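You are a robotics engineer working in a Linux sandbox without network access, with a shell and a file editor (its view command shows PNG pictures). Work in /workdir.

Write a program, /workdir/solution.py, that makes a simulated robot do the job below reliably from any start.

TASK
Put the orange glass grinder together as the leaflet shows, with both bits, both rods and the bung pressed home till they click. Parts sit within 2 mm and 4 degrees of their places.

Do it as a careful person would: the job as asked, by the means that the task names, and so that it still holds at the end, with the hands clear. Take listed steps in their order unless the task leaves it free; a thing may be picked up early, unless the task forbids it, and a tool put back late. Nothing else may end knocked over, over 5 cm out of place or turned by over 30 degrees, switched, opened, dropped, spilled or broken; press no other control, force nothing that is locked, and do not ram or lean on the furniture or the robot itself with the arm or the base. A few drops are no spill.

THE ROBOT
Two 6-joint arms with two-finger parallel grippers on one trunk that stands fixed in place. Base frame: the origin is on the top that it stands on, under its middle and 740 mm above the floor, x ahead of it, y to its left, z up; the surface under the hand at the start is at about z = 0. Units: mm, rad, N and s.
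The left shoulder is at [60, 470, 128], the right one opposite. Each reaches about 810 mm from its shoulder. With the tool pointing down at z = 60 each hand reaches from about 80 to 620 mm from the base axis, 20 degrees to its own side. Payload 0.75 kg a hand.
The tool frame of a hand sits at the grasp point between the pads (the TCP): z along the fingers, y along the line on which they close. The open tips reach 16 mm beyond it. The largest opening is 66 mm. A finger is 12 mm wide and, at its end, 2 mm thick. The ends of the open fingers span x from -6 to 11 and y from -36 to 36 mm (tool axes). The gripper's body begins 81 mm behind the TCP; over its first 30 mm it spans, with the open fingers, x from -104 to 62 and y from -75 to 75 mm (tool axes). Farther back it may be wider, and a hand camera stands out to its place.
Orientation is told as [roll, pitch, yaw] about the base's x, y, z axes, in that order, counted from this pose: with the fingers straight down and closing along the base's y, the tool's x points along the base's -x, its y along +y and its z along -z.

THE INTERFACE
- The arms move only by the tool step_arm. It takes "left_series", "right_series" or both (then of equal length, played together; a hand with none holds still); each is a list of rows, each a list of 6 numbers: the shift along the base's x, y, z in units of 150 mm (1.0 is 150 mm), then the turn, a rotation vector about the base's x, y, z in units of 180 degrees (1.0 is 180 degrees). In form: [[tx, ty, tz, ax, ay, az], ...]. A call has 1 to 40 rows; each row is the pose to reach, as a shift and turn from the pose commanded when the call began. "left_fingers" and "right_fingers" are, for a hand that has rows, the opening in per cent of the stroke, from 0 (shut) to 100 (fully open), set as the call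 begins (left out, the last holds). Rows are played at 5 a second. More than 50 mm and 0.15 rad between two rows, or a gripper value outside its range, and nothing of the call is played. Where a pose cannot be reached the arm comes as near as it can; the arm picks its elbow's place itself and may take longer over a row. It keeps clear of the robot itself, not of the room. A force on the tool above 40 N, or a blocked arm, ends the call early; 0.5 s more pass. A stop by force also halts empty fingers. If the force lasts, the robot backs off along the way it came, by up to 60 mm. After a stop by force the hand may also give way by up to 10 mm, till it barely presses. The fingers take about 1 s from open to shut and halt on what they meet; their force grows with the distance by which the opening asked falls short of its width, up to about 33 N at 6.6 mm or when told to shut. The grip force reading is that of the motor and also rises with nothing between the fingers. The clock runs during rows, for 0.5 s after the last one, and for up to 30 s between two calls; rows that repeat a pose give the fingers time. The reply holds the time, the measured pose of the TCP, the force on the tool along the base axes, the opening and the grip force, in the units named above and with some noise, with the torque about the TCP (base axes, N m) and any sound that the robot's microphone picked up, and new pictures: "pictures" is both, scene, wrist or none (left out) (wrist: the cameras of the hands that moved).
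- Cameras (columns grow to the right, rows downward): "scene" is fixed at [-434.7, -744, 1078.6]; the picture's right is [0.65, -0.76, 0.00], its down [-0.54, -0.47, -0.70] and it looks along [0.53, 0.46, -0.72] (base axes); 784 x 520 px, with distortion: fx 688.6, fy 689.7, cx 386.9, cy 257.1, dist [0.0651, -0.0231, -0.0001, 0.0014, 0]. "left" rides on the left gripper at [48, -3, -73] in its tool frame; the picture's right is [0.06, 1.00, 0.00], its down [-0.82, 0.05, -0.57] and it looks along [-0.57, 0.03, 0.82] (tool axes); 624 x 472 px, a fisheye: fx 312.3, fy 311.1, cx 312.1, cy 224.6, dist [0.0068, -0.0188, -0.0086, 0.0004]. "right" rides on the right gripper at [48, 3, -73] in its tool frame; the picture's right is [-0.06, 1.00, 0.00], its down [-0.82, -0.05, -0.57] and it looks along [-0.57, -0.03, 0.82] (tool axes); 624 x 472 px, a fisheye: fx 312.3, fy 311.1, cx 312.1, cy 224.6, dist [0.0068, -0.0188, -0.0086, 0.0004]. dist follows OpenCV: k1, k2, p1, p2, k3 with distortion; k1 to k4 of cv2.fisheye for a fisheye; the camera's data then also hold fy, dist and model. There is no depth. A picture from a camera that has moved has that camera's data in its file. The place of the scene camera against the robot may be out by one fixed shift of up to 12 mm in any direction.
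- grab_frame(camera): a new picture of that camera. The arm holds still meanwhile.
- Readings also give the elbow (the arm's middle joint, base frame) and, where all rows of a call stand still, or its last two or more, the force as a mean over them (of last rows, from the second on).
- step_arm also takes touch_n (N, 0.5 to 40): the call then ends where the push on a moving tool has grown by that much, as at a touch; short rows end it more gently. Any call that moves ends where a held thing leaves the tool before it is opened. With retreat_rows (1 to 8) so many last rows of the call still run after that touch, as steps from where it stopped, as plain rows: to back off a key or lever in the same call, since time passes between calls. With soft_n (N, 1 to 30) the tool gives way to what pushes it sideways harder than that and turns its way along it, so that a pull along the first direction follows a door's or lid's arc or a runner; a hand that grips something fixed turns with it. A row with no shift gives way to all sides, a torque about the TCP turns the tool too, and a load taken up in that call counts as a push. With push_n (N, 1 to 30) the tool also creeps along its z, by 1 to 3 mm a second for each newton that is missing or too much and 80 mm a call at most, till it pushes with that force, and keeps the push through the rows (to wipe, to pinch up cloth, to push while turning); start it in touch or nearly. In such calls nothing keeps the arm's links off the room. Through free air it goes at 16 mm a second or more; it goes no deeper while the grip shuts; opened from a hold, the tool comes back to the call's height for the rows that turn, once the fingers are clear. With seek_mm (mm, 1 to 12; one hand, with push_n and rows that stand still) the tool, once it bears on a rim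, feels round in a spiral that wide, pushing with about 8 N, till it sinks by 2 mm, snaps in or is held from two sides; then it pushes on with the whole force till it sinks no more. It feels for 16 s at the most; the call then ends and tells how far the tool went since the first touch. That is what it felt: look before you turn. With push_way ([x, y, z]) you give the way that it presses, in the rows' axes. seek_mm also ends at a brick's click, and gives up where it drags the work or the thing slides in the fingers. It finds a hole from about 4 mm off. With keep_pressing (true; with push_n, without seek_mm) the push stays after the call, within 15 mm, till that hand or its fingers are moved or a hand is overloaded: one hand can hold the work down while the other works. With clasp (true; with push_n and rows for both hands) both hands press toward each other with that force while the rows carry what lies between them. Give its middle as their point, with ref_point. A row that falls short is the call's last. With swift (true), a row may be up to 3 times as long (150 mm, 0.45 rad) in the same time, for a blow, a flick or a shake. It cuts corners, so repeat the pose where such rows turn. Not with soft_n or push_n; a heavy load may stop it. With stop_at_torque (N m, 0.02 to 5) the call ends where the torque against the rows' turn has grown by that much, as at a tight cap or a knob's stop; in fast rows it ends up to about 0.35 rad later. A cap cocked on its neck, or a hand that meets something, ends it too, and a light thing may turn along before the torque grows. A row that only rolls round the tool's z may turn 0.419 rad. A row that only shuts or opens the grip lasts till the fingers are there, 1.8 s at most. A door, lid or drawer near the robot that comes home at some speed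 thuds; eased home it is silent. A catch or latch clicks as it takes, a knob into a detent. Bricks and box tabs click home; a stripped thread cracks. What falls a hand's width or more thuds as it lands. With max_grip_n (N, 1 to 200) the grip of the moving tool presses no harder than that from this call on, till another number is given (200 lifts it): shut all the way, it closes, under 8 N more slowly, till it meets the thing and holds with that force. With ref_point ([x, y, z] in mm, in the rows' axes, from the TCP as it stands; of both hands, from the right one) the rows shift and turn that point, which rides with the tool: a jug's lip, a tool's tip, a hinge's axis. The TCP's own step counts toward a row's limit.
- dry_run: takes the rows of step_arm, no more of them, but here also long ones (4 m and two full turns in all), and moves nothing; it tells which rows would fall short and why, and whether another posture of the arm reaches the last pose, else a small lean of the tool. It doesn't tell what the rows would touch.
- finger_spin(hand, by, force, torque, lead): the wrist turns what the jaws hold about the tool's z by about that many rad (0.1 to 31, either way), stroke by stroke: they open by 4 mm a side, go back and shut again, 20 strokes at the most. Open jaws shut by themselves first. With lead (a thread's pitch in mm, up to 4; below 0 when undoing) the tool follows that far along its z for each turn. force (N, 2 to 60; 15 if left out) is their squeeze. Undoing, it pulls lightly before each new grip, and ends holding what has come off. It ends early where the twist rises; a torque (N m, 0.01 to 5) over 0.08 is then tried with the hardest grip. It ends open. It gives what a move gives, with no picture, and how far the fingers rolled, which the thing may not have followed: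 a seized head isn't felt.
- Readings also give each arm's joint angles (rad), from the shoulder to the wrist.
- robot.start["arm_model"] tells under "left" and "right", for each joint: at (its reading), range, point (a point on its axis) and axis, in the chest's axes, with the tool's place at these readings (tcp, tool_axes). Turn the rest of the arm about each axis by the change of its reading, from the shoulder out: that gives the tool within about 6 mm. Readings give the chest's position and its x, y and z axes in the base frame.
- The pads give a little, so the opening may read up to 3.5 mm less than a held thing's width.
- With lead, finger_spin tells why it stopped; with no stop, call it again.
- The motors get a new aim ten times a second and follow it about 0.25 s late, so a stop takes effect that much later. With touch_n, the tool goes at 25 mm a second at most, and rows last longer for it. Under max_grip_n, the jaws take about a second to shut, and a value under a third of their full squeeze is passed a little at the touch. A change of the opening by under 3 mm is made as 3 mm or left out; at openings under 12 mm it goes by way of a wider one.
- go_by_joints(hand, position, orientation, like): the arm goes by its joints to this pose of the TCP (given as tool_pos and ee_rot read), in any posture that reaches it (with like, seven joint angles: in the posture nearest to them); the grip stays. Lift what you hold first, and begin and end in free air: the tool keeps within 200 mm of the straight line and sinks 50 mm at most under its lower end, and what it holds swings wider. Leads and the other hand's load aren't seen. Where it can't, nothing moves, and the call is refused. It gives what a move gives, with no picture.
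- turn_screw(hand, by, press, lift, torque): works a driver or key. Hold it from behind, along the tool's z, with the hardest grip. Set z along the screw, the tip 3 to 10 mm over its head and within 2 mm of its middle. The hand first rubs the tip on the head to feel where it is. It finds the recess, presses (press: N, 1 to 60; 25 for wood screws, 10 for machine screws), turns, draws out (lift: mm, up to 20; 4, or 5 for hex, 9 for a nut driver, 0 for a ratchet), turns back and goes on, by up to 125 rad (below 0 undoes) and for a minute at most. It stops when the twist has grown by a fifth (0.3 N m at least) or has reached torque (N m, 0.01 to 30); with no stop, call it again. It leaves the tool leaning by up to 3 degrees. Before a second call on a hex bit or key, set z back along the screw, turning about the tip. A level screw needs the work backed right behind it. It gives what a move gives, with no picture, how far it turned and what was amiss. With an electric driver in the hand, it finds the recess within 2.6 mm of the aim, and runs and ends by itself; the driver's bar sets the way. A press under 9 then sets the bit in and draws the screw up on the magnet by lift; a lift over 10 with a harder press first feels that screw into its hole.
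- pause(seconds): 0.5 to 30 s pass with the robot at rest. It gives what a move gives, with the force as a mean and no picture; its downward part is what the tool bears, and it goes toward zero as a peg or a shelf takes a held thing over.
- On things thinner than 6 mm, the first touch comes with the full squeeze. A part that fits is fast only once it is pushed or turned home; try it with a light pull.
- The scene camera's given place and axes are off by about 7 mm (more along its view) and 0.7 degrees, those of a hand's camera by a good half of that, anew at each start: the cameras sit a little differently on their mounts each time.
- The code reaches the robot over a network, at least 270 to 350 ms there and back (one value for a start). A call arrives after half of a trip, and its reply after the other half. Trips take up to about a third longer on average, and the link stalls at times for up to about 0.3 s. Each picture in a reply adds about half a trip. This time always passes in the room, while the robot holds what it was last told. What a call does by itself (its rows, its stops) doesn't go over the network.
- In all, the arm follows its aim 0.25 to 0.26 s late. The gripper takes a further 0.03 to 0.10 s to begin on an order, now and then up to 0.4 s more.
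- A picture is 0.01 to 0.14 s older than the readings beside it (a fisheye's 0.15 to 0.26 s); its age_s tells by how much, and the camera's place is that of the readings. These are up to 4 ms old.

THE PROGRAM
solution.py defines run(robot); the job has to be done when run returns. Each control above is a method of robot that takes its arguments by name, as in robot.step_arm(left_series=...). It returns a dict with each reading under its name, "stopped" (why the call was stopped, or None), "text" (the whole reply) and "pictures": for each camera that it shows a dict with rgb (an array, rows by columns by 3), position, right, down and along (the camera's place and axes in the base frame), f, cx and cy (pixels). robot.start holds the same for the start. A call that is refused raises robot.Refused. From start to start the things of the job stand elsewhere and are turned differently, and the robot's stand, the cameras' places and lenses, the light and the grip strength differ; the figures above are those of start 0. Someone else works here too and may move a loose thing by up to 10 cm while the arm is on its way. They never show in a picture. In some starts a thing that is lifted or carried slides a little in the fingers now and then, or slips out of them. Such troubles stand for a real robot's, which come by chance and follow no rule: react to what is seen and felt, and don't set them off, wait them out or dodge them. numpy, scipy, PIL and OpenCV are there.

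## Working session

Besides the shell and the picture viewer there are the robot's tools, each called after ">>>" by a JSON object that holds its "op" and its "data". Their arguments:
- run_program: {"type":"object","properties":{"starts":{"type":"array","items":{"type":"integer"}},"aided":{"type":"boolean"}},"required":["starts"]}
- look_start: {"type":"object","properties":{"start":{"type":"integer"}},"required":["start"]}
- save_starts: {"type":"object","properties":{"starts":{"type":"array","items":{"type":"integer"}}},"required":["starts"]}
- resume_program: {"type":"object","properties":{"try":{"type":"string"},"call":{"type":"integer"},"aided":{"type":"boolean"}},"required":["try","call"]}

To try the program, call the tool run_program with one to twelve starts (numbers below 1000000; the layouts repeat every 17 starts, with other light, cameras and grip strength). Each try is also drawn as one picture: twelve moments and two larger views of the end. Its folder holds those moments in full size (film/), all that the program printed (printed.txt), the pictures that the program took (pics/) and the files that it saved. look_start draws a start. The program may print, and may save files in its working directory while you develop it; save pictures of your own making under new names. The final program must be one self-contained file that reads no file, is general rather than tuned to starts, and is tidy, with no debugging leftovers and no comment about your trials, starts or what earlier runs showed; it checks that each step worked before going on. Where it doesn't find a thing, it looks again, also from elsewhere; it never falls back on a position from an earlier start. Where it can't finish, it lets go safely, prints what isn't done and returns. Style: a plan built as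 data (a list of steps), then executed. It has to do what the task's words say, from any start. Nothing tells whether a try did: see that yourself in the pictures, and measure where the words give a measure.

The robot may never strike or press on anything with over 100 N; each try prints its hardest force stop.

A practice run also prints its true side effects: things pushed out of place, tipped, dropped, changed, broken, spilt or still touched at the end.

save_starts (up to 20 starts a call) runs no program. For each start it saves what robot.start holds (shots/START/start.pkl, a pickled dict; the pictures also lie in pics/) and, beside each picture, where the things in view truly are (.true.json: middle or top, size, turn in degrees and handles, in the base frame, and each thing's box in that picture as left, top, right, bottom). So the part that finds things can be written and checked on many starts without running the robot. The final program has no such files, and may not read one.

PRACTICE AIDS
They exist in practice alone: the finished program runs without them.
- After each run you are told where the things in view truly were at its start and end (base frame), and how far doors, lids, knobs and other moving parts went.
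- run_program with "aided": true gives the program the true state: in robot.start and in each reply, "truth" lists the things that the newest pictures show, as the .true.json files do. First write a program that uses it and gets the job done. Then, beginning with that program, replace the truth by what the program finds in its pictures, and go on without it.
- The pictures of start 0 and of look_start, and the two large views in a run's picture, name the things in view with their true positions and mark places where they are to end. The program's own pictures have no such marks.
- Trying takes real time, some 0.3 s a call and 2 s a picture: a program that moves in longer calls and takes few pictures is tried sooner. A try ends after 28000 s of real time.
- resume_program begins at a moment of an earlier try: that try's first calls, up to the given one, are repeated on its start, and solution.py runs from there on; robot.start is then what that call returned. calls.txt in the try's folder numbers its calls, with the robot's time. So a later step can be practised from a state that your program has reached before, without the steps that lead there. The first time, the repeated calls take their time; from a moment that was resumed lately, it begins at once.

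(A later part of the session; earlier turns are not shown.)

```bash
cd /workdir/dev; cat p55_view.py x_log.py mk.sh
```

```text
# ------------------------------------------------------------------ finding things in a picture

STILL = spread(0.1, 0.1, 0.15, 0.05, 0.05, 0.05)


class Sight:
    """How a thing expected at some pose, with that covariance, shows in a picture.

    Colours narrow down a vague pose before the edges are fitted. A thing that rides on another,
    or in a hand, mirrors what is near it; so its edges count for more than its colours.
    """

    def __init__(self, view, shape, T, covariance, others, parent=None):
        picture, self.fit, self.score, self.support, self.merit = view.picture, None, 0.0, 0.0, 0.0
        patch = Patch(picture, shape, T, others)
        self.distance = np.linalg.norm(apply(T, np.mean(shape.bounds, 0)))
        reach = np.ptp(shape.bounds, axis=0).max() / 2
        vague = np.sqrt(np.trace(covariance[:3, :3]) + reach ** 2 * np.trace(covariance[3:, 3:])) / self.distance > 0.016
        vague &= parent is None
        if vague and len(patch.points) > 30:
            patch = Patch(picture, shape, patch.search(covariance), others)
            patch = Patch(picture, shape, patch.search(covariance / 16, 4), others)
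        _, self.agreement, self.share = patch.rate()
        if not vague or self.share > 0.1 and self.agreement > 0.25:
            self.fit = Fit(picture, shape, patch.pose, covariance, others, view.up, parent is None, 3.0 if vague else None)
            self.score, self.support = self.fit.score, self.fit.support
            self.merit = self.support - 0.3 * self.fit.outline.weight.sum()
            _, self.agreement, self.share = Patch(picture, shape, self.fit.pose, others).rate()
        pixels = np.median(np.ptp(shape.bounds, axis=0)) * picture.focal[0] / self.distance
        self.agreement = min(1.0, self.agreement * (1 + 6 / pixels))  # blur dulls the colours of what looks small
        self.worth = self.score * self.agreement
        self.good = self.support > 6 and self.score > 0.38 and self.agreement > 0.4 and self.worth > 0.24
        self.good |= not vague and self.support > 10 and self.score > (0.34 if parent in HANDS else 0.52)


class View:
    """A picture of a hand's camera, held against the belief."""

    def __init__(self, belief, hand, picture):
        self.belief, self.hand, self.picture, self.camera = belief, hand, picture, hand + " camera"
        self.up = belief.where(self.camera)[2, :3]

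    def bodies(self, but=()):
        """The known things, as the camera should see them."""
        things = [(KINDS[name].shape, self.belief.where(name, self.camera)) for name in self.belief.things() if name not in but]
        return things + [(FIXED, inverse(self.belief.where(self.camera)))]

    def shows(self, name):
        """The share of the thing that should be in view."""
        return Patch(self.picture, KINDS[name].shape, self.belief.where(name, self.camera), self.bodies([name])).rate()[2]

    def sight(self, name, slack=0, start=np.zeros(6)):
        T, covariance = nudge(self.belief.where(name, self.camera), start), self.belief.doubt(name, self.camera)
        return Sight(self, KINDS[name].shape, T, covariance + self.blur(name) + slack, self.bodies([name]), self.belief.parent[name])

    def blur(self, name):
        """What a fit is off by, beyond its own noise."""
        kind = KINDS[name]
        far = np.linalg.norm(apply(self.belief.where(name, self.camera), kind.middle)) / 100
        mm, degrees = 0.05 + 0.08 * far, 0.05 + 5 * far / kind.size.max()
        return spread(mm, mm, mm, degrees, degrees, degrees)

    def learn(self, name, sight, limit=60):
        """Takes a sight into the belief, unless it is poor or at odds with it."""
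        if not sight.good:
            return False
        measured = (name, self.camera, sight.fit.pose, sight.fit.info, sight.fit.pull, self.blur(name))
        sight.surprise = self.belief.surprise(*measured)
        if sight.surprise < limit:
            self.belief.observe(*measured)
        return sight.surprise < limit

    def blobs(self, kind, but):
        """Rays to spots of the thing's colours that nothing known accounts for, with the height of what lies under them."""
        picture, eye = self.picture, self.belief.where(self.camera)
        mask = (np.max([picture.likeness(c) for c in kind.colours], 0) > 0.5) & (picture.clear > 0)
        v, u = (2 * i for i in np.nonzero(mask[::2, ::2]))
        rays = picture.rays(np.c_[u, v])
        down = rays @ eye[:3, :3].T
        ground = eye[:3, 3] - down * (eye[2, 3] / np.minimum(down[:, 2:], -1e-3))
        depth, _, colour = cast_all(self.bodies(but), rays, -3.0)
        alike = [NAMES.index(c) for c in kind.colours]
        keep = (np.abs(ground[:, :2] - (300, 0)) < (480, 700)).all(1) & ~np.isin(colour, alike)
        if "leaflet" in self.belief.things() and "leaflet" not in but:
            keep &= np.isinf(cast_all([(KINDS["leaflet"].shape, self.belief.where("leaflet", self.camera))], rays, -6.0)[0])
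        mask = np.zeros((mask.shape[0] // 2 + 1, mask.shape[1] // 2 + 1), np.uint8)
        mask[v[keep] // 2, u[keep] // 2] = 1
        count, labels = cv2.connectedComponents(cv2.dilate(mask, np.ones((3, 3), np.uint8)))
        label, table, found = labels[v // 2, u // 2] * keep, picture.likeness("table")[::2, ::2] > 0.4, []
        for i in np.flatnonzero(np.bincount(label, minlength=count)[1:] > 2) + 1:
            ray, under = unit(rays[label == i].mean(0)), np.median(depth[label == i])
            slope = -(eye[2, :3] @ ray)
            height = max(0, eye[2, 3] - slope * under)
            area = np.sum(label == i) * (2 * (eye[2, 3] - height) / slope / picture.focal[0]) ** 2
            blob = (labels == i).astype(np.uint8)[:table.shape[0], :table.shape[1]]
            ring = (cv2.dilate(blob, np.ones((5, 5), np.uint8)) > blob) & (picture.clear[::2, ::2] > 0)
            ratio = area / np.prod(np.sort(kind.size)[1:])
            if slope > 0.35 and 0.03 < ratio < 4 and (height > 0 or table[ring].sum() > 0.3 * ring.sum()):
                found.append((abs(np.log(ratio / 0.7)), ray, height))
        return [blob[1:] for blob in sorted(found, key=lambda blob: blob[0])[:4]]

    def attempt(self, shape, guess, covariance, but):
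        self.belief.place("guess", guess, None, covariance)
        T, doubt = self.belief.where("guess", self.camera), self.belief.doubt("guess", self.camera)
        sight = Sight(self, shape, T, doubt + STILL, self.bodies(but))
        sight.guess, sight.covariance = guess, covariance
        return sight

    def guesses(self, kind, shape, rest, ray, height, others):
        """Poses in which the thing would rest so with its middle near that ray, the likeliest first."""
        eye, rated = self.belief.where(self.camera), []
        same = kind.repeats if abs(rest[2, 2]) > 0.99 else 1
        for yaw in np.arange(0, 360 / same, 22.5 if kind.size.max() > 100 else 30) if same else [0]:
            T = frame((0, 0, height), turn(EZ * yaw * DEG)) @ rest
            middle, way = apply(T, kind.middle), eye[:3, :3] @ ray
            T = frame(eye[:3, 3] + way * (middle[2] - eye[2, 3]) / way[2] - middle) @ T
            patch = Patch(self.picture, shape, inverse(eye) @ T, others)
            if kind.size.max() < 100 and len(patch.points) > 30:
                patch = Patch(self.picture, shape, patch.search(lying(T, 5, 10), 3), others)
            rated.append((patch.rate()[0], eye @ patch.pose))
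        return [T for _, T in sorted(rated, key=lambda pair: -pair[0])]

    def examine(self, name, ray, height, but):
        """The best sight of the thing on that ray; things mostly stand upright."""
        kind, others, sights = KINDS[name], self.bodies(but), []
        shape = LOADED_STAND if name == "stand" and "shield" not in self.belief.things() else kind.shape
        mm = 0.15 * kind.size.max()
        for rest in kind.rests:
            for T in self.guesses(kind, shape, rest, ray, height, others)[:2]:
                sights.append(self.attempt(shape, T, lying(T, mm, 14, height > 0), but))
                sights[-1].worth *= 1 if rest is kind.rests[0] else 0.9
        best = max(sights, key=lambda sight: sight.worth)
        if best.fit and kind.repeats == 1:
            found = level(self.belief.where(self.camera) @ best.fit.pose, best.guess)
            for quarter in range(1, 4) if kind.size[0] / kind.size[1] < 1.2 else [2]:
                T = found @ frame(rotation=turn(EZ * quarter * np.pi / 2))
                sights.append(self.attempt(shape, T, lying(T, 0.3 * mm, 3, height > 0), but))
        return max(sights, key=lambda sight: sight.worth)

    def leaflet(self):
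        """Sights of the leaflet, for which each orange picture on white is taken as its view from above."""
        picture, eye = self.picture, self.belief.where(self.camera)
        paper = cv2.blur(picture.likeness("white") * picture.clear, (51, 51)) > 0.3
        printed = cv2.blur(picture.likeness("orange") * picture.clear * paper, (9, 9)) > 0.12
        _, _, boxes, _ = cv2.connectedComponentsWithStats(printed.astype(np.uint8))
        T = frame(rotation=turn(-EZ * np.pi / 2)) @ KINDS["leaflet"].rests[0]
        panel, sights = apply(T, (102, 0, 44)), []
        for box in sorted(boxes[1:], key=lambda box: -box[2] * box[3])[:8]:
            way = eye[:3, :3] @ picture.rays(box[:2] + box[2:4] / 2)
            if min(box[2:4]) > 22 and way[2] < -0.3:
                guess = frame(eye[:3, 3] + way * (panel[2] - eye[2, 3]) / way[2] - panel) @ T
                A = riding(frame((-102, 0, -44)))
                sights.append(self.attempt(KINDS["leaflet"].shape, guess, A @ lying(T, 8, 8) @ A.T + spread(1, 1, 1, 1, 0.3, 0.3), ["leaflet"]))
        return [sight for sight in sights if sight.support > 16]

    def find(self, name):
        """Looks all over the picture for the thing, and tells whether it was found."""
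        kind, but = KINDS[name], [name] + [n for n in self.belief.things() if self.belief.rides(n, name)]
        sights = self.leaflet() if name == "leaflet" else []
        for ray, height in [] if name == "leaflet" else self.blobs(kind, but):
            sight = self.examine(name, ray, height, but)
            rivals = [n for n in KINDS if n != name and KINDS[n].colours is kind.colours is YELLOWS]
            if sight.good and all(self.examine(n, ray, height, but).worth < sight.worth for n in rivals):
                sights.append(sight)
        sights = [s for s in sights if s.good and s.worth > 0.28 and s.score > 0.44 and (name == "leaflet" or s.share > 0.6 and s.distance < 620)]
        if not sights:
            return False
        best = max(sights, key=lambda sight: sight.worth)
        T = level(self.belief.where(self.camera) @ best.fit.pose, best.guess)
        self.belief.place(name, T, None, best.covariance + lying(T, 60, 30) - lying(T, 0, 0))
        if name == "stand" and "shield" not in self.belief.things():
            for rider, shift in ON_STAND.items():
                self.belief.place(rider, frame(shift), name, spread(0.6, 0.6, 0.3, 1.5, 1.5, 0.5))
        return self.learn(name, best, np.inf)

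    def slacks(self, name):
        """Covariances of how the thing may have moved unseen, a little and a lot; in the fingers it mostly slides down."""
        belief, parent = self.belief, self.belief.parent[name]
        if parent is None:
            return [lying(belief.where(name), 4, 4)]
        if parent not in HANDS:
            return [spread(1.5, 1.5, 1.5, 2, 2, 2), spread(4, 4, 4, 5, 5, 5)]
        A, down = riding(inverse(PAD) @ belief.pose[name]), np.r_[belief.where(parent)[2, :3] * (1, 0, 1), 0, 0, 0]
        return [A @ (spread(mm, 0.3, mm, 0.7, degrees, 0.7) + 16 * np.outer(down, down)) @ A.T for mm, degrees in ((1, 2), (3, 7))]

    def follow(self, name, least):
        """Learns from the thing if at least that share should be in view, and if it is about where it was."""
        belief = self.belief
        T = belief.where(name, self.camera)
        if np.linalg.norm(T[:3, 3]) > 550 or self.shows(name) < least:
            return False
        first = self.sight(name)
        if first.score > 0.62 and belief.parent[name] not in HANDS and self.learn(name, first):
            return True
        for slack in self.slacks(name):
            rated = []
            for start in np.zeros((1, 6)) if first.good else np.vstack([np.zeros(6), *[sign * main_ways(slack) for sign in (1, -1)]]):
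                sight = self.sight(name, slack, start)
                moved = offset(T, sight.fit.pose) if sight.fit else start
                rated.append((sight.merit - 0.4 * moved @ np.linalg.solve(slack + self.blur(name), moved), sight))
            merit, second = max(rated, key=lambda pair: pair[0])
            if merit < first.merit + 1.5 + 0.03 * first.support and self.learn(name, first, 30):
                return True
            if second.good and second.score > 0.45:
                belief.loosen(name, slack)
                return self.learn(name, second)
        return False


def main_ways(covariance):
    """The three largest moves that the covariance makes likely."""
    scale = np.array([1, 1, 1, 30, 30, 30])
    sizes, ways = np.linalg.eigh(covariance * np.outer(scale, scale))
    return (1.5 * ways * np.sqrt(np.abs(sizes))).T[3:] / scale


def lying(T, mm, degrees, askew=False):
    """Covariance of a thing at T that may be shifted and turned on a level top."""
    A = riding(frame(rotation=T[:3, :3]))
    return A @ (spread(mm, mm, 3, 6, 6, degrees) if askew else spread(mm, mm, 0.2, 0.15, 0.15, degrees)) @ A.T


def level(T, like):
    """The pose nearest to T that rests as `like` does."""
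    R = T[:3, :3] @ like[:3, :3].T
    return frame((*T[:2, 3], like[2, 3]), turn(EZ * np.arctan2(R[1, 0] - R[0, 1], R[0, 0] + R[1, 1])) @ like[:3, :3])

import pickle, time, traceback, os
_run = run
class Recorder:
    def __init__(s, robot):
        s.robot, s.Refused, s.start, s.log = robot, robot.Refused, robot.start, []
    def pack(s, r):
        r = dict(r); r['pictures'] = {k: {**d, 'rgb': cv2.imencode('.png', d['rgb'])[1]} for k, d in (r.get('pictures') or {}).items()}
        return r
    def __getattr__(s, name):
        def call(**k):
            r = getattr(s.robot, name)(**k); s.log.append((name, k, s.pack(r))); return r
        return call
_print = print
_views = []
_learn, _view, _sight = View.learn, Rig.view, View.sight
def learn(s, name, sight, limit=60):
    ok = _learn(s, name, sight, limit)
    px = s.picture.project(apply(sight.fit.pose, sight.fit.outline.points)) if sight.fit and hasattr(sight.fit, 'merit') else None
    s.notes.append(dict(name=name, ok=ok, score=sight.score, agreement=sight.agreement, share=sight.share, support=sight.support, surprise=getattr(sight, 'surprise', -1), px=px,
        merit=None if px is None else sight.fit.merit, pose=sight.fit.pose if sight.fit else None, info=sight.fit.info if sight.fit else None,
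        where={n: s.belief.where(n) for n in s.belief.things() + [s.hand, s.camera]}, doubt=s.belief.doubt(name, s.hand)))
    return ok
def view(s, hand):
    v = _view(s, hand); v.notes = []; _views.append(dict(call=len(s.robot.log), hand=hand, notes=v.notes, held=s.held(hand))); return v
View.learn, Rig.view = learn, view
def run(robot):
    global print
    rec = Recorder(robot)
    notes = open('notes.txt', 'w')
    def print(*a):
        _print(f'[{len(rec.log)}]', *a, file=notes, flush=True)
        if not str(a[0]).startswith(' ') and len(a) < 5: _print(f'[{len(rec.log)}]', *a)
    try: _run(rec)
    except Exception: _print(traceback.format_exc())
    pickle.dump(dict(start=rec.pack(robot.start), log=rec.log, views=_views), open('log.pkl', 'wb'))
#!/bin/bash
cd /workdir/dev; cat p[0-9][0-9]_*.py "$@" > /workdir/solution.py
```

```bash
cd /workdir/dev; cat p20_picture.py; cat core.py rp.py dbg2.py
```

```text
# ------------------------------------------------------------------ pictures


class Picture:
    """One camera picture with its lens; `clear` marks the pixels that show the room."""

    def __init__(self, data, gain=1.0):
        self.rgb = (np.asarray(data["rgb"]) * np.float32(gain)).astype(np.float32)
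        self.maps = {}
        self.focal = np.array([data["f"], data.get("fy", data["f"])])
        self.centre = np.array([data["cx"], data["cy"]])
        self.dist = np.array(data.get("dist", [0, 0, 0, 0, 0]), float)
        self.fisheye = data.get("model") == "fisheye"
        axes = np.array([data["right"], data["down"], data["along"]], float).T
        self.read = frame(data["position"], Rotation.from_matrix(axes).as_matrix())
        rows, columns = self.rgb.shape[:2]
        self.clear = np.zeros((rows, columns), np.uint8)
        self.clear[3:-3, 3:-3] = 1
        if self.fisheye:
            v, u = np.mgrid[:rows, :columns]
            self.clear[np.hypot(u - self.centre[0], v - self.centre[1]) > 0.98 * self.focal[0]] = 0

    def bend(self, t):
        k, s = self.dist, t * t
        if self.fisheye:
            return t * (1 + s * (k[0] + s * (k[1] + s * (k[2] + s * k[3]))))
        return t * (1 + s * (k[0] + s * k[1]))

    def project(self, P):
        r = np.maximum(np.hypot(P[..., 0], P[..., 1]), 1e-9)
        t = np.minimum(np.arctan2(r, P[..., 2]), 1.5 if self.fisheye else 0.9)
        return P[..., :2] * (self.bend(t if self.fisheye else np.tan(t)) / r)[..., None] * self.focal + self.centre

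    def rays(self, pixels):
        m = (np.asarray(pixels, float) - self.centre) / self.focal
        r = np.maximum(np.linalg.norm(m, axis=-1, keepdims=True), 1e-9)
        t = np.minimum(r, 1.4)
        for _ in range(6):
            t = np.minimum(t + r - self.bend(t), 1.5)
        t = t if self.fisheye else np.arctan(t)
        return np.concatenate([m / r * np.sin(t), np.cos(t)], -1)

    def cells(self, pixels):
        rows, columns = self.clear.shape
        return np.clip(pixels[..., 1] + 0.5, 0, rows - 1).astype(int), np.clip(pixels[..., 0] + 0.5, 0, columns - 1).astype(int)

    def shows(self, pixels):
        return self.clear[self.cells(pixels)] > 0

    def likeness(self, colour):
        """How much each pixel looks like that colour, from 0 to 1."""
        if colour not in self.maps:
            *rgb, darkest, lightest, play = COLOURS[colour]
            seen = cv2.GaussianBlur(self.rgb, (3, 3), 0.7)
            level = np.clip(seen @ np.ones(3, np.float32) / sum(rgb), darkest, lightest)
            miss = np.log((seen + DARK) / (level[..., None] * np.float32(rgb) + DARK))
            redder, yellower = 1 / 0.15 / play, 1 / 0.2 / play
            miss = np.square(miss @ np.float32([[redder, 0, 2], [-redder, yellower, 2], [0, -yellower, 2]])) @ np.ones(3, np.float32)
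            self.maps[colour] = 1 / (1 + miss ** 2)
        return self.maps[colour]

    def colours(self, pixels):
        pixels = pixels.astype(np.float32)
        return cv2.remap(self.rgb, pixels[..., 0], pixels[..., 1], cv2.INTER_CUBIC, borderMode=cv2.BORDER_REPLICATE)


class Outline:
    """The edges of a body that a picture should show, and the edges found near them.

    Away from the bare table, a crease or a shiny face may show with any contrast.
    """

    WEIGH = np.eye(3) - 0.4 / 3

    def __init__(self, picture, shape, T, others, up, on_table):
        self.picture = picture
        points, tangents, inward, trust = shape.samples(inverse(T)[:3, 3])
        P = apply(T, points)
        pixels = picture.project(P)
        along = (picture.project(P + 0.1 * tangents @ T[:3, :3].T) - pixels) / 0.1
        normals = unit(along) @ np.array([[0, 1], [-1, 0]])
        index = np.flatnonzero((trust > 0) & picture.shows(pixels))
        bodies = [(shape, T)] + others
        depth = cast_all(bodies, unit(P[index]), 0.2)[0]
        index = index[depth > np.linalg.norm(P[index], axis=1) - 0.3]
        sides = []
        for sign in (-1, 1):
            t, normal, colour = cast_all(bodies, picture.rays(pixels[index] + sign * 1.3 * normals[index]))
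            shade = np.where(np.isinf(t), 0, np.log(0.6 + 0.4 * np.clip(normal @ up, -0.3, 1)))
            sides.append((np.minimum(t, 1e4), TONES[colour] + shade[:, None], colour))
        change = sides[1][1] - sides[0][1]
        into = picture.project(P[index] + inward[index] @ T[:3, :3].T) - pixels[index]
        into = np.sum(into * normals[index], 1)
        printed = np.any(inward[index] != 0, axis=1)
        change[printed] = np.outer(np.sign(into[printed]), TONES[NAMES.index("grey")] - TONES[NAMES.index("white")])
        change = change @ self.WEIGH
        size = np.linalg.norm(change, axis=1)
        apart = np.abs(sides[1][0] - sides[0][0]) > 0.03 * sides[0][0]
        keep = np.where(printed, np.abs(into) > 0.6, (size > 0.08) | apart)
        self.index = index = index[keep]
        self.points, self.normals, self.pixels = points[index], normals[index], pixels[index]
        self.way = unit(change[keep]) * (size[keep] > 0.08)[:, None]
        self.size = size[keep]
        unsure = ((sides[0][2] == sides[1][2]) & ~printed | SHINY[sides[0][2]] | SHINY[sides[1][2]]) & (not on_table)
        self.least = np.where((unsure | (size <= 0.08))[keep], 0.6, 0.25)[:, None]
        length = np.linalg.norm(along[index], axis=1) * min(shape.pitch, 3.0)
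        self.weight = trust[index] * np.minimum(1, length / 4) * np.clip(self.size / 0.4, 0.3, 1)
        self.slopes = self.derivative(T)

    def derivative(self, T):
        """Pixels that each point moves across its edge for a nudge of the body."""
        P = apply(T, self.points)
        moves = [self.picture.project(P + 0.05 * T[:3, k]) - self.picture.project(P - 0.05 * T[:3, k]) for k in range(3)]
        shift = np.stack([np.sum(m * self.normals, 1) for m in moves], 1) / 0.1
        return np.c_[shift, np.cross(self.points, shift)]

    def search(self, reach, count=4):
        """Keeps the best edges within reach pixels of each point: their offsets and strengths."""
        steps = np.arange(-np.ceil(reach) - 3, np.ceil(reach) + 3.1, 0.5)
        spots = self.pixels[:, None] + steps[:, None] * self.normals[:, None]
        along = (self.normals @ np.array([[0, -1], [1, 0]]))[:, None]
        profile = sum(self.picture.colours(spots + k * along) for k in (-1.1, 0, 1.1)) / 3
        slope = gaussian_filter1d(profile, 1.3, axis=1, order=1) * 2
        level = np.maximum(gaussian_filter1d(profile, 4, axis=1), 0) + DARK
        relative = (slope / level) @ self.WEIGH
        signed = np.einsum("nsc,nc->ns", relative, self.way)
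        whole = np.linalg.norm(relative, axis=2)
        strength = np.maximum(signed, 0) / np.maximum(whole, 1e-6)
        strength = self.least + (1 - self.least) * strength ** 2
        strength *= whole ** 2 / (whole ** 2 + (0.025 + 0.04 * self.size[:, None]) ** 2)
        sharp = np.linalg.norm(gaussian_filter1d((np.maximum(profile, 0) / 100) ** 2, 1.3, axis=1, order=1), axis=2)
        a, b, c = sharp[:, :-2], sharp[:, 1:-1], sharp[:, 2:]
        peak = (b > a) & (b >= c) & self.picture.shows(spots[:, 1:-1]) & (np.abs(steps[1:-1]) <= reach)
        where = steps[1:-1] + 0.25 * (a - c) / np.minimum(a - 2 * b + c, -1e-9)
        strength = strength[:, 1:-1] * peak
        best = np.argsort(-strength, axis=1)[:, :count]
        self.found = np.take_along_axis(where, best, 1)
        self.strength = np.take_along_axis(strength, best, 1)

    def match(self, moved, sigma):
        """For points moved by so many pixels: the gap to the best edge, and how well it agrees."""
        gaps = self.found - moved[..., None]
        merit = self.strength * np.exp(-0.5 * (gaps / sigma) ** 2)
        best = merit.argmax(-1)[..., None]
        return np.take_along_axis(gaps, best, -1)[..., 0], np.take_along_axis(merit, best, -1)[..., 0]


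class Fit:
    """A body's pose in the camera, fitted to a picture from a guess with that covariance.

    `info` and `pull` are the normal equations of the picture alone, for a nudge of `pose`;
    `score` is the share of the expected edges that was found, `support` their amount.
    """

    NOISE = 0.55

    def __init__(self, picture, shape, guess, covariance, others=(), up=-EZ, on_table=True, slack=None, seed=0):
        self.pose, self.score, self.support = guess, 0.0, 0.0
        self.info, self.pull = np.zeros((6, 6)), np.zeros(6)
        prior = np.linalg.inv(covariance)
        for stage, sigma in enumerate((1.6, 1.1, 0.7, 0.6)):
            self.outline = o = Outline(picture, shape, self.pose, list(others), up, on_table)
            if o.weight.sum() < 4:
                self.score = self.support = 0.0
                return
            d = np.zeros(6)
            if stage == 0:
                if slack:
                    covariance = np.linalg.inv(prior + o.slopes.T @ o.slopes / (len(o.slopes) * slack ** 2) * 3)
                doubt = np.sqrt(np.percentile(np.einsum("ni,ij,nj->n", o.slopes, covariance, o.slopes), 85))
                o.search(np.clip(3 * doubt, 4, 45), 4 if doubt < 4 else 7)
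                d = self.explore(o, covariance, doubt, np.random.default_rng(seed))
            else:
                o.search(6 if stage == 1 else 3, 3)
            gone = offset(guess, self.pose)
            for _ in range(6):
                gap, merit = o.match(o.slopes @ d, sigma)
                weighted = o.slopes.T * (o.weight * merit / self.NOISE ** 2)
                self.info, self.pull = weighted @ o.slopes, weighted @ gap
                step = np.linalg.solve(self.info + prior, self.pull - prior @ (gone + d))
                d, self.pull = d + step, self.pull - self.info @ step
            self.pose = nudge(self.pose, d)
        self.gap, self.merit = o.match(o.slopes @ d, 0.9)
        self.support = float(o.weight @ self.merit)
        self.score = self.support / o.weight.sum()

    @staticmethod
    def explore(o, covariance, doubt, rng):
        """The best nudge among many drawn from the covariance and then drawn closer together."""
        if doubt < 0.8:
            return np.zeros(6)
        pick = rng.permutation(len(o.weight))[:260]
        slopes, weight = o.slopes[pick], o.weight[pick] / o.weight[pick].sum()
        grid = np.arange(-60, 60.1, 0.5)
        gaps = o.found[pick, None] - grid[:, None]
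        root = np.linalg.cholesky(covariance)
        draws = 1.3 * rng.standard_normal((2500 if doubt > 2.5 else 500, 6))
        draws[0] = 0
        sigma, scatter = max(1.5, 0.3 * doubt), 0.5
        for stage in range(7):
            table = np.max(o.strength[pick, None] * np.exp(-0.5 * (gaps / sigma) ** 2), axis=2)
            cells = np.clip(np.rint(draws @ (slopes @ root).T * 2 + 120), 0, 240).astype(int)
            value = table[np.arange(len(pick)), cells] @ weight - 0.002 * np.sum(draws ** 2, 1)
            best = draws[np.argsort(-value)[:max(4, 40 >> stage // 2)]]
            draws = np.vstack([best, np.repeat(best, 800 // len(best), 0)])
            draws[len(best):] += scatter * rng.standard_normal((len(draws) - len(best), 6)) * rng.random((len(draws) - len(best), 1))
            sigma, scatter = max(1.1, 0.75 * sigma), 0.7 * scatter
        return root @ best[0]



class Patch:
    """Points on a body with their colours, and points just beside it that should lack these colours."""

    SPOTS = np.sin(np.random.default_rng(0).uniform(-1.9, 1.9, (420, 3)))

    def __init__(self, picture, shape, T, others=()):
        self.picture, self.pose = picture, T
        low, high = shape.bounds
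        rim = np.clip(0.05 * max(high - low), 2.5, 12)
        rays = unit(apply(T, (low + high) / 2 + self.SPOTS * ((high - low) / 2 + rim)))
        depth, _, colour = cast_all([(shape, T)], rays)
        beside = np.isinf(depth)
        depth = np.where(beside, cast_all([(shape, T)], rays, -rim)[0], depth)
        behind, _, backdrop = cast_all(others, rays)
        self.own = [NAMES[i] for i in np.unique(colour[~beside]) if np.mean(colour[~beside] == i) > 0.12]
        keep = np.isfinite(depth) & (depth < behind + rim * beside)
        keep &= ~beside | ~np.isin(backdrop, [NAMES.index(c) for c in self.own])
        self.share = np.sum(keep & ~beside) / max(1, np.sum(~beside))
        self.points = apply(inverse(T), rays[keep] * depth[keep, None])
        self.colour = np.where(beside, -1, colour)[keep]
        self.colour[(self.points[:, 2] > 130) & beside[keep]] = -2

    def judge(self, nudges):
        """For each nudge: its merit, how well the colours agree, and the share of the body in view."""
        R = self.pose[:3, :3] @ Rotation.from_rotvec(nudges[:, 3:]).as_matrix()
        P = self.points @ R.transpose(0, 2, 1) + apply(self.pose, nudges[:, :3])[:, None]
        v, u = self.picture.cells(self.picture.project(P.astype(np.float32)))
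        shown, fits = self.picture.clear[v, u], np.zeros(u.shape)
        inside, beside = self.colour >= 0, self.colour == -1
        for i in np.unique(self.colour[inside]):
            fits[:, self.colour == i] = self.picture.likeness(NAMES[i])[v[:, self.colour == i], u[:, self.colour == i]]
        for colour in self.own:
            fits[:, beside] = np.maximum(fits[:, beside], self.picture.likeness(colour)[v[:, beside], u[:, beside]])
        good, bad = (fits * shown) @ inside, (fits * shown) @ beside
        merit = (good - 0.45 * (shown @ inside.astype(float))) / (1 + inside.sum()) - 0.5 * bad / (1 + beside.sum())
        agreement = good / (1 + shown @ inside.astype(float)) * (1 - bad / (1 + shown @ beside.astype(float)))
        return merit, agreement, self.share * (shown @ inside.astype(float)) / (1 + inside.sum())

    def rate(self):
        return [float(v[0]) for v in self.judge(np.zeros((1, 6)))]

    def search(self, covariance, rounds=6):
        """The pose of most merit among many drawn from the covariance and then drawn closer together."""
        rng, root = np.random.default_rng(0), np.linalg.cholesky(covariance)
        draws, scatter = 1.3 * rng.standard_normal((300, 6)), 0.6
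        draws[0] = 0
        for _ in range(rounds):
            value = self.judge(draws @ root.T)[0] - 0.002 * np.sum(draws ** 2, 1)
            best = draws[np.argsort(-value)[:6]]
            draws = np.vstack([best, np.repeat(best, 18, 0) + scatter * rng.standard_normal((108, 6)) * rng.random((108, 1))])
            scatter *= 0.65
        return nudge(self.pose, root @ best[0])
import glob,json,pickle,os
_d=os.path.dirname(os.path.abspath(__file__))
for _f in sorted(glob.glob(_d+'/p[0-9][0-9]_*.py')): exec(compile(open(_f).read(),_f,'exec'))
from scipy.optimize import least_squares
np.set_printoptions(precision=2,suppress=True,linewidth=200)
R0=np.diag([-1.,1,-1])
def loadpic(f):
    j=json.load(open(f[:-4]+'.json')); j['rgb']=cv2.imread(f)[:,:,::-1].copy(); return j
def toolT(r,h): return frame(r[h+'_tool_pos'],Rotation.from_euler('xyz',r[h+'_ee_rot']).as_matrix()@R0)
def grid_(ims,n):
    ims=list(ims)
    while len(ims)%n: ims.append(ims[0]*0)
    return np.vstack([np.hstack(ims[i:i+n]) for i in range(0,len(ims),n)])
def draw(pic,fits,sc=2,alpha=1.4):
    im=cv2.resize(cv2.convertScaleAbs(pic.rgb[:,:,::-1],alpha=alpha),None,fx=sc,fy=sc,interpolation=cv2.INTER_CUBIC)
    for f in fits:
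        if not hasattr(f,'merit'): continue
        px=pic.project(apply(f.pose,f.outline.points))
        for p,m in zip(px,f.merit):
            q=(p+.5)*sc-.5
            cv2.circle(im,(int(q[0]*8),int(q[1]*8)),8,(0,255,0) if m>.3 else (255,0,255),-1,cv2.LINE_AA,3)
    return im
def gn(res,v,iters=3,h=1e-4,c=2.0):
    v=np.array(v,float)
    for _ in range(iters):
        r=res(v); J=np.array([(res(v+h*e)-r)/h for e in np.eye(len(v))]).T
        for k in range(3):
            rr=r if k==0 else r+J@d
            w=1/(1+(rr/c)**2) if c else np.ones(len(r))
            H=(J.T*w)@J; d=-np.linalg.solve(H,J.T@(w*r))
        v=v+d
    return v,res(v),np.linalg.inv(H)

def loadlog(d):
    L=pickle.load(open(f'/workdir/runs/{d}/log.pkl','rb'))
    for e in L['log']:
        if 'pic' in e: e['pic']['rgb']=cv2.imdecode(e['pic']['rgb'],1)
    return L
def crop(im,px,half,size=240):
    M=np.array([[size/2/half,0,size/2-px[0]*size/2/half],[0,size/2/half,size/2-px[1]*size/2/half]])
    return cv2.warpAffine(im,M,(size,size),flags=cv2.INTER_CUBIC)
class Done(BaseException): pass
class Replay:
    class Refused(Exception): pass
    def __init__(s,run,upto=10**9):
        s.L=pickle.load(open(f'/workdir/runs/{run}/log.pkl','rb')); s.start=s.unpack(s.L['start']); s.log=[]; s.upto=upto; s.strict=True
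    def unpack(s,r): return {**r,'pictures':{k:{**d,'rgb':cv2.imdecode(d['rgb'],1)} for k,d in r['pictures'].items()}}
    def __getattr__(s,name):
        def call(**k):
            if len(s.log)>=min(s.upto,len(s.L['log'])): raise Done()
            n,k0,r=s.L['log'][len(s.log)]
            if n!=name or set(k)!=set(k0):
                print('diverged at',len(s.log)+1,name,n); raise Done()
            s.log.append(0); return s.unpack(r)
        return call
def relook(run,rig=None,upto=10**9):
    """yields (call, rig, hand) for each picture of a run, with the arms' readings kept up"""
    R=Replay(run); rig=Rig(R)
    for i,(n,k,r) in enumerate(R.L['log']):
        if i>=upto: break
        if n=='grab_frame':
            R.log=[0]*i; yield i+1,rig,k['camera']
        else:
            a=rig.arms[k.get('hand') or ('left' if 'left_series' in k else 'right')]; a.read(r); rig.belief.track(a)
def logged_views(run,pick):
    """yields (view record, picture, where) for logged looks for which pick(record) holds"""
    L=pickle.load(open(f'/workdir/runs/{run}/log.pkl','rb')); table={h:[] for h in HANDS}; opening={h:66 for h in HANDS}; views={v['call']:v for v in L['views']}
    for i,(n,k,r) in enumerate(L['log'],1):
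        for h in HANDS: opening[h]=r.get(h+'_grip_width',opening[h])
        if i in views:
            v=views[i]; h=v['hand']
            if len(table[h])<4 or (v['notes'] and pick(v)):
                d=r['pictures'][h]; d={**d,'rgb':cv2.imdecode(d['rgb'],1)}
                if len(table[h])<4:
                    rgb=d['rgb'].astype(float).reshape(-1,3)[::7]; table[h].append(rgb[(rgb[:,1]>1.2*rgb[:,0]+3)&(rgb[:,2]>1.15*rgb[:,0])])
                if v['notes'] and pick(v):
                    p=Picture(d,COLOURS['table'][:3]/np.median(np.vstack(table[h]),0)); W=v['notes'][-1]['where']
                    mask_fingers(p,inverse(W[h])@W[h+' camera'],GRIPS[v['held']].width if v['held'] else opening[h])
                    yield v,p,W
"""rp.py RUN : replays the present code on a log till it diverges"""
from core import *
import sys,time
R=Replay(sys.argv[1]); t=time.time()
try: run(R)
except Done: pass
print('replayed',len(R.log),'of',len(R.L['log']),'%.0fs'%(time.time()-t))
from core import *
import time
R=Replay('015_start2'); rig=Rig(R)
_look=Rig.look
def look(s,hand,wanted=()):
    v=_look(s,hand,wanted); global last; last=v; return v
Rig.look=look
t=time.time()
try:
    rig.survey(set(KINDS) - set(ON_STAND))
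    for step in PLAN: do_step(rig,step)
except (Trouble,Done) as e: print(repr(e),len(R.log),time.time()-t)
v=last
fits=[]
for n in ('base','pan','sponge','bung'):
    s=v.sight(n); print(n,v.shows(n),s.score,s.agreement,s.support,s.share)
    f=Fit(v.picture,KINDS[n].shape,v.belief.where(n,v.camera),v.belief.doubt(n,v.camera)+v.blur(n),v.bodies([n]),v.up)
    print('  ',f.score,f.support,offset(v.belief.where(n,v.camera),f.pose)*[1,1,1,57,57,57],np.sqrt(np.diag(v.belief.doubt(n,v.camera)))*[1,1,1,57,57,57]); fits.append(f)
cv2.imwrite('/workdir/tmp/a.png',draw(v.picture,fits,3,1.1)[:1000,300:1600])
```

```bash
cd /workdir/runs; for k in 4 5 6; do echo "== $k"; cat 017_start$k/notes.txt | cut -c1-170; done; cat ../dev/sc.py ../dev/sv.py ../dev/tr.py
```

```text
== 4
[16] pan left 0.35 tilt 8 at [  0. -66.  14.] False
[47]    halt 28 ['base'] [ 0.9  -0.61  0.32]
[54]    halt 28 ['base'] [ 0.86 -3.08  0.63]
[60]    halt 28 ['base'] [0.18 4.78 0.45]
[62]    press 5 soft_n [0.7 1.1 2. ] [0.4 1.  0.7] [  3.  -12.7   7.7] 0 
[66]    after True [0.64 0.21 0.49]
[70] grid right 0.27 tilt 0 at [61.  0. 14.] False
[96]    halt 13 ['pan'] [ 0.39 -2.5   0.57]
[98]    press 5 soft_n [1.  1.4 0.7] [1.  1.2 0.6] [ 0.9  2.  16.2] 0 
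[102]    after True [1.09 1.32 0.41]
[102] bung: no way to take hold of it
[102] bung: no way to take hold of it
[102] bung: no way to take hold of it
[102] bung: no way to take hold of it
[102] bung: no way to take hold of it
[102] bung: no way to take hold of it
[102] bung: no way to take hold of it
[102] not done: bung
== 5
[26] pan left 0.13 tilt 8 at [ 0. 66. 14.] False
[40]    mark not seen
[59] pan: it slipped out of the fingers
[62] pan: no way to take hold of it
[62] pan: no way to take hold of it
[62] pan: no way to take hold of it
[62] pan: no way to take hold of it
[62] pan: no way to take hold of it
[62] pan: no way to take hold of it
[62] not done: pan
== 6
[16] pan left 0.4 tilt 15 at [ 0. 66. 14.] False
[42]    halt 28 ['base'] [ 0.64 -6.51  0.38]
[44]    press 5 soft_n [0.1 0.9 0.5] [1.  3.3 2.4] [ 2.3 -8.5 12.1] 0 
[46]    press 10 seek_mm [1.3 5.7 5.4] [0.7 3.7 3.2] [-2.8  3.4  5.4] 0 
[48]    press 10 seek_mm [0.9 3.6 3. ] [0.8 3.9 3. ] [  5.9 -15.9  14.7] 0 
[49] pan: it didn't go in
[66]    halt 28 ['base'] [ 0.54 -4.43  0.54]
[68]    press 5 soft_n [ 1.4 12.7  0.3] [ 1.1 13.2  0.3] [-0.5 -1.1  4.2] 0 
[70]    press 10 seek_mm [0.4 3.2 2.6] [0.2 3.  2.4] [  2.5 -15.4   9.7] 0 
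[72]    press 10 seek_mm [0.4 3.8 3.1] [0.5 3.1 2.2] [  6.  -26.   10.4] 0 
[73] pan: it didn't go in
[83]    halt 12 [] [ 0.53 -0.48  0.2 ]
[90] pan right 0.23 tilt 8 at [  0. -66.  14.] False
[122]    halt 12 [] [ 0.45 -7.22  0.51]
[130] pan right 0.29 tilt 8 at [  0. -66.  14.] False
[161]    halt 28 ['base'] [ 0.41 -1.48  0.31]
[163]    press 5 soft_n [1.5 1.4 0.8] [0.9 0.7 0.6] [-1.5 -2.   4.7] 0 
[167]    after True [0.94 0.2  0.3 ]
[170] grid right 0.09 tilt 0 at [61.  0. 14.] False
[192]    halt 13 ['pan'] [ 0.53 -2.84  4.79]
[197]    halt 13 [] [0.36 0.27 0.43]
[199]    not seen in the hand
[199]    press 5 soft_n [ 2.7 -2.2  2.1] [ 2.7 -2.2  2.1] [0.7 3.5 5.6] 0 
[203]    after True [ 2.8  -1.19  5.58]
[206]    after True [1.14 0.91 0.17]
[208] bung right 0.28 tilt 8 at [ 0.  0. 14.] False
[237]    halt 15 ['grid'] [ 0.7  -2.56  0.43]
[239]    press 5 soft_n [0.6 5.5 0.6] [0.1 5.7 0.6] [0.7 0.9 9.2] 0 
[240]    press 10 seek_mm [0.8 0.2 0.7] [0.8 0.2 0.7] [-0.5 -1.1  1.1] 1  it sank and bears again, or is held fro
[244]    after True [0.27 0.68 1.09]
[247] sponge right 0.03 tilt 0 at [ 0.  0. 36.] False
[269]    halt 28 ['grid'] [ 0.6  -0.63  0.14]
[271]    press 5 soft_n [ 1.3 -1.7  0.7] [ 1.4 -1.2  0.6] [ 1.1  1.9 12.1] 0 
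[275]    after True [ 0.26 -0.18  0.2 ]
[278] large bit right 0.03 tilt 8 at [ 0.  0. 13.] False
[311]    halt 40 ['base'] [ 0.77 -1.95  0.31]
[313]    press 5 soft_n [0.3 9.8 0.9] [0.3 9.7 0.7] [-1.4  0.2  6.8] 0 
[315]    press 14 soft_n [0.5 4.4 1.1] [0.2 4.6 0.6] [-1.7 -2.9 14.4] 0 
[317]    press 21 soft_n [0.3 4.3 1. ] [0.1 4.4 0.4] [-3.7 -4.6 26.6] 0 
[319]    press 29 soft_n [0.8 2.4 1.1] [0.7 4.4 1.1] [-4.2 -5.5 31.2] 0 
[320] large bit: it didn't go in
[331]    halt 12 [] [ 0.49 -4.65  0.11]
[338] large bit right 0.03 tilt 8 at [ 0.  0. 13.] False
[359]    halt 12 [] [ 0.27 -2.18  0.44]
[366] large bit right 0.02 tilt 8 at [ 0.  0. 13.] False
[392]    halt 40 [] [ 1.01 -4.11  0.3 ]
[398]    halt 40 [] [0.21 1.59 0.37]
[400]    press 5 soft_n [ 0.4 12.8  2.5] [ 0.8 12.6  1.9] [-0.7  0.1  6.5] 0 
[401]    press 14 soft_n [0.4 0.5 2.6] [0.4 0.5 2.6] [-0.6 -2.7 20.9] 1 
[405]    after True [0.36 0.81 0.95]
[408] small bit right 0.21 tilt 8 at [0. 0. 8.] False
[440]    halt 18 ['base'] [0.45 0.11 0.27]
[442]    press 5 soft_n [0.3 6.7 0.3] [0.2 6.6 0.4] [ 2.   2.2 10.4] 0 
[443]    press 10 seek_mm [0.2 1.4 1.2] [0.2 1.4 1.2] [0.7 2.6 1.9] 1  it sank and bears again, or is held fro
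[447]    after False [0.65 1.51 1.21]
[450]    after True [0.82 1.9  0.53]
[453] first rod left 0.02 tilt 15 at [ 0.  0. 33.] False
[480]    halt 21 ['base'] [ 0.92 -3.48  0.37]
[489]    halt 21 ['base'] [ 0.29 -2.37  0.37]
[491]    press 5 soft_n [1.5 2.3 0.8] [1.1 2.3 3.5] [-0.7  2.  10.2] 0 
[492]    press 14 soft_n [1.6 1.4 3.5] [1.6 1.4 3.5] [-0.9  3.1 15.4] 1 
[496]    after True [0.62 0.98 1.07]
[501] second rod left 0.04 tilt 15 at [ 0.  0. 33.] False
[534]    halt 21 ['base'] [ 0.43 -1.03  0.37]
[536]    press 5 soft_n [ 4.1 14.9  1.2] [ 1.9 15.2  2.7] [ 0.9 -1.2  6.7] 0 
[538]    press 10 seek_mm [1.2 1.3 2.8] [0.2 2.2 1. ] [ 0.7 -2.2  4.2] 0 it sank and bears again, or is held from
[540]    press 14 soft_n [0.5 2.1 1.2] [0.2 1.9 0.9] [-0.1  3.3 17.1] 0 
[541]    press 21 soft_n [0.2 1.  1.2] [0.2 1.  1.2] [-3.1 10.7 21.6] 1 
[545]    after True [0.39 1.   0.21]
[550] shield left 0.68 tilt 30 at [ 0.  0. 93.] False
[578]    halt 58 ['base'] [0.47 0.16 0.42]
[580]    press 5 soft_n [1.6 3.8 1.5] [1.  3.6 1.5] [  2.  -12.6   7.3] 0 
[584]    after True [0.57 3.98 0.74]
[587]    after True [0.27 0.79 0.49]
"""sc.py RUN FIRST LAST : the calls"""
from core import *
import sys
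L=pickle.load(open(f'/workdir/runs/{sys.argv[1]}/log.pkl','rb')); a,b=int(sys.argv[2]),int(sys.argv[3])
for i,(n,k,r) in enumerate(L['log'],1):
    if a<=i<=b:
        if n=='grab_frame': print(i,'pic',k['camera']); continue
        if n=='go_by_joints': print(i,n,r[k['hand']+'_tool_pos']); continue
        h='left' if 'left_series' in k else 'right'; s=np.array(k[h+'_series'])
        extra=[x for x in r['text'].split('\n') if not x.startswith(('clock','left_','right_','chest') ) and 'joints allow' not in x and not x.startswith(('zzz',))]
        print(i,h[0],len(s),(s[-1,:3]*150).round(1),{x:(round(y,1) if isinstance(y,float) else y) for x,y in k.items() if 'series' not in x and y is not None},'->',np.array(r[h+'_tool_pos']),'F',np.array(r[h+'_force']),'w',r[h+'_grip_width'],r[h+'_finger_force'],' '.join(extra)[:260])
"""sv.py RUN FIRST LAST [scale] : contact sheet of the looks between two call numbers"""
from core import *
import sys
L=pickle.load(open(f'/workdir/runs/{sys.argv[1]}/log.pkl','rb')); a,b=int(sys.argv[2]),int(sys.argv[3]); sc=float(sys.argv[4]) if len(sys.argv)>4 else 1
ims=[]
for v in L['views']:
    if a<=v['call']<=b:
        im=cv2.imdecode(L['log'][v['call']-1][2]['pictures'][v['hand']]['rgb'],1)[:,:,::-1]
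        im=cv2.resize(cv2.convertScaleAbs(im,alpha=1.4),None,fx=sc,fy=sc,interpolation=cv2.INTER_CUBIC if sc>1 else cv2.INTER_AREA)
        for n in v['notes']:
            if n['px'] is not None:
                for p,m in zip(n['px'],n['merit']):
                    q=(p+.5)*sc-.5; cv2.circle(im,(int(q[0]*8),int(q[1]*8)),int(5+2*sc),((0,255,0) if n['ok'] else (0,255,255)) if m>.3 else (255,0,255),-1,cv2.LINE_AA,3)
        cv2.putText(im,str(v['call']),(5,22),0,.7,(255,255,255),2)
        if len(sys.argv)>5: im=im[:int(330*sc),int(112*sc):int(512*sc)]; cv2.putText(im,str(v['call']),(5,22),0,.7,(255,255,255),2)
        ims.append(im)
        print(v['call'],v['hand'][0],*[f"{n['name']}{'' if n['ok'] else '!!'} {n['score']:.2f} {n['agreement']:.2f} s{n['support']:.0f} x{n['surprise']:.0f} |" for n in v['notes']])
cv2.imwrite('/workdir/tmp/a.png',grid_(ims,max(1,min(len(ims),int(1950/ims[0].shape[1])))))
"""tr.py RUN [calls...] : true places in the base's axes, from an aided log"""
from core import *
import sys
L=pickle.load(open(f'/workdir/runs/{sys.argv[1]}/log.pkl','rb')); want=[int(a) for a in sys.argv[2:]] or [len(L['log'])]
last={t['name']+str(i if 'rod' in t['name'] else ''):t for i,t in enumerate(L['start']['truth'])}
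for i,(n,k,r) in enumerate(L['log'],1):
    if r.get('truth') and n=='grab_frame':
        for j,t in enumerate(r['truth']): last[t['name']]={**t,'call':i}
    if i in want:
        print('call',i)
        for nm,t in last.items():
            if t.get('call',0)>=i-3: print('  ',{k:v for k,v in t.items() if 'box' not in k})
```

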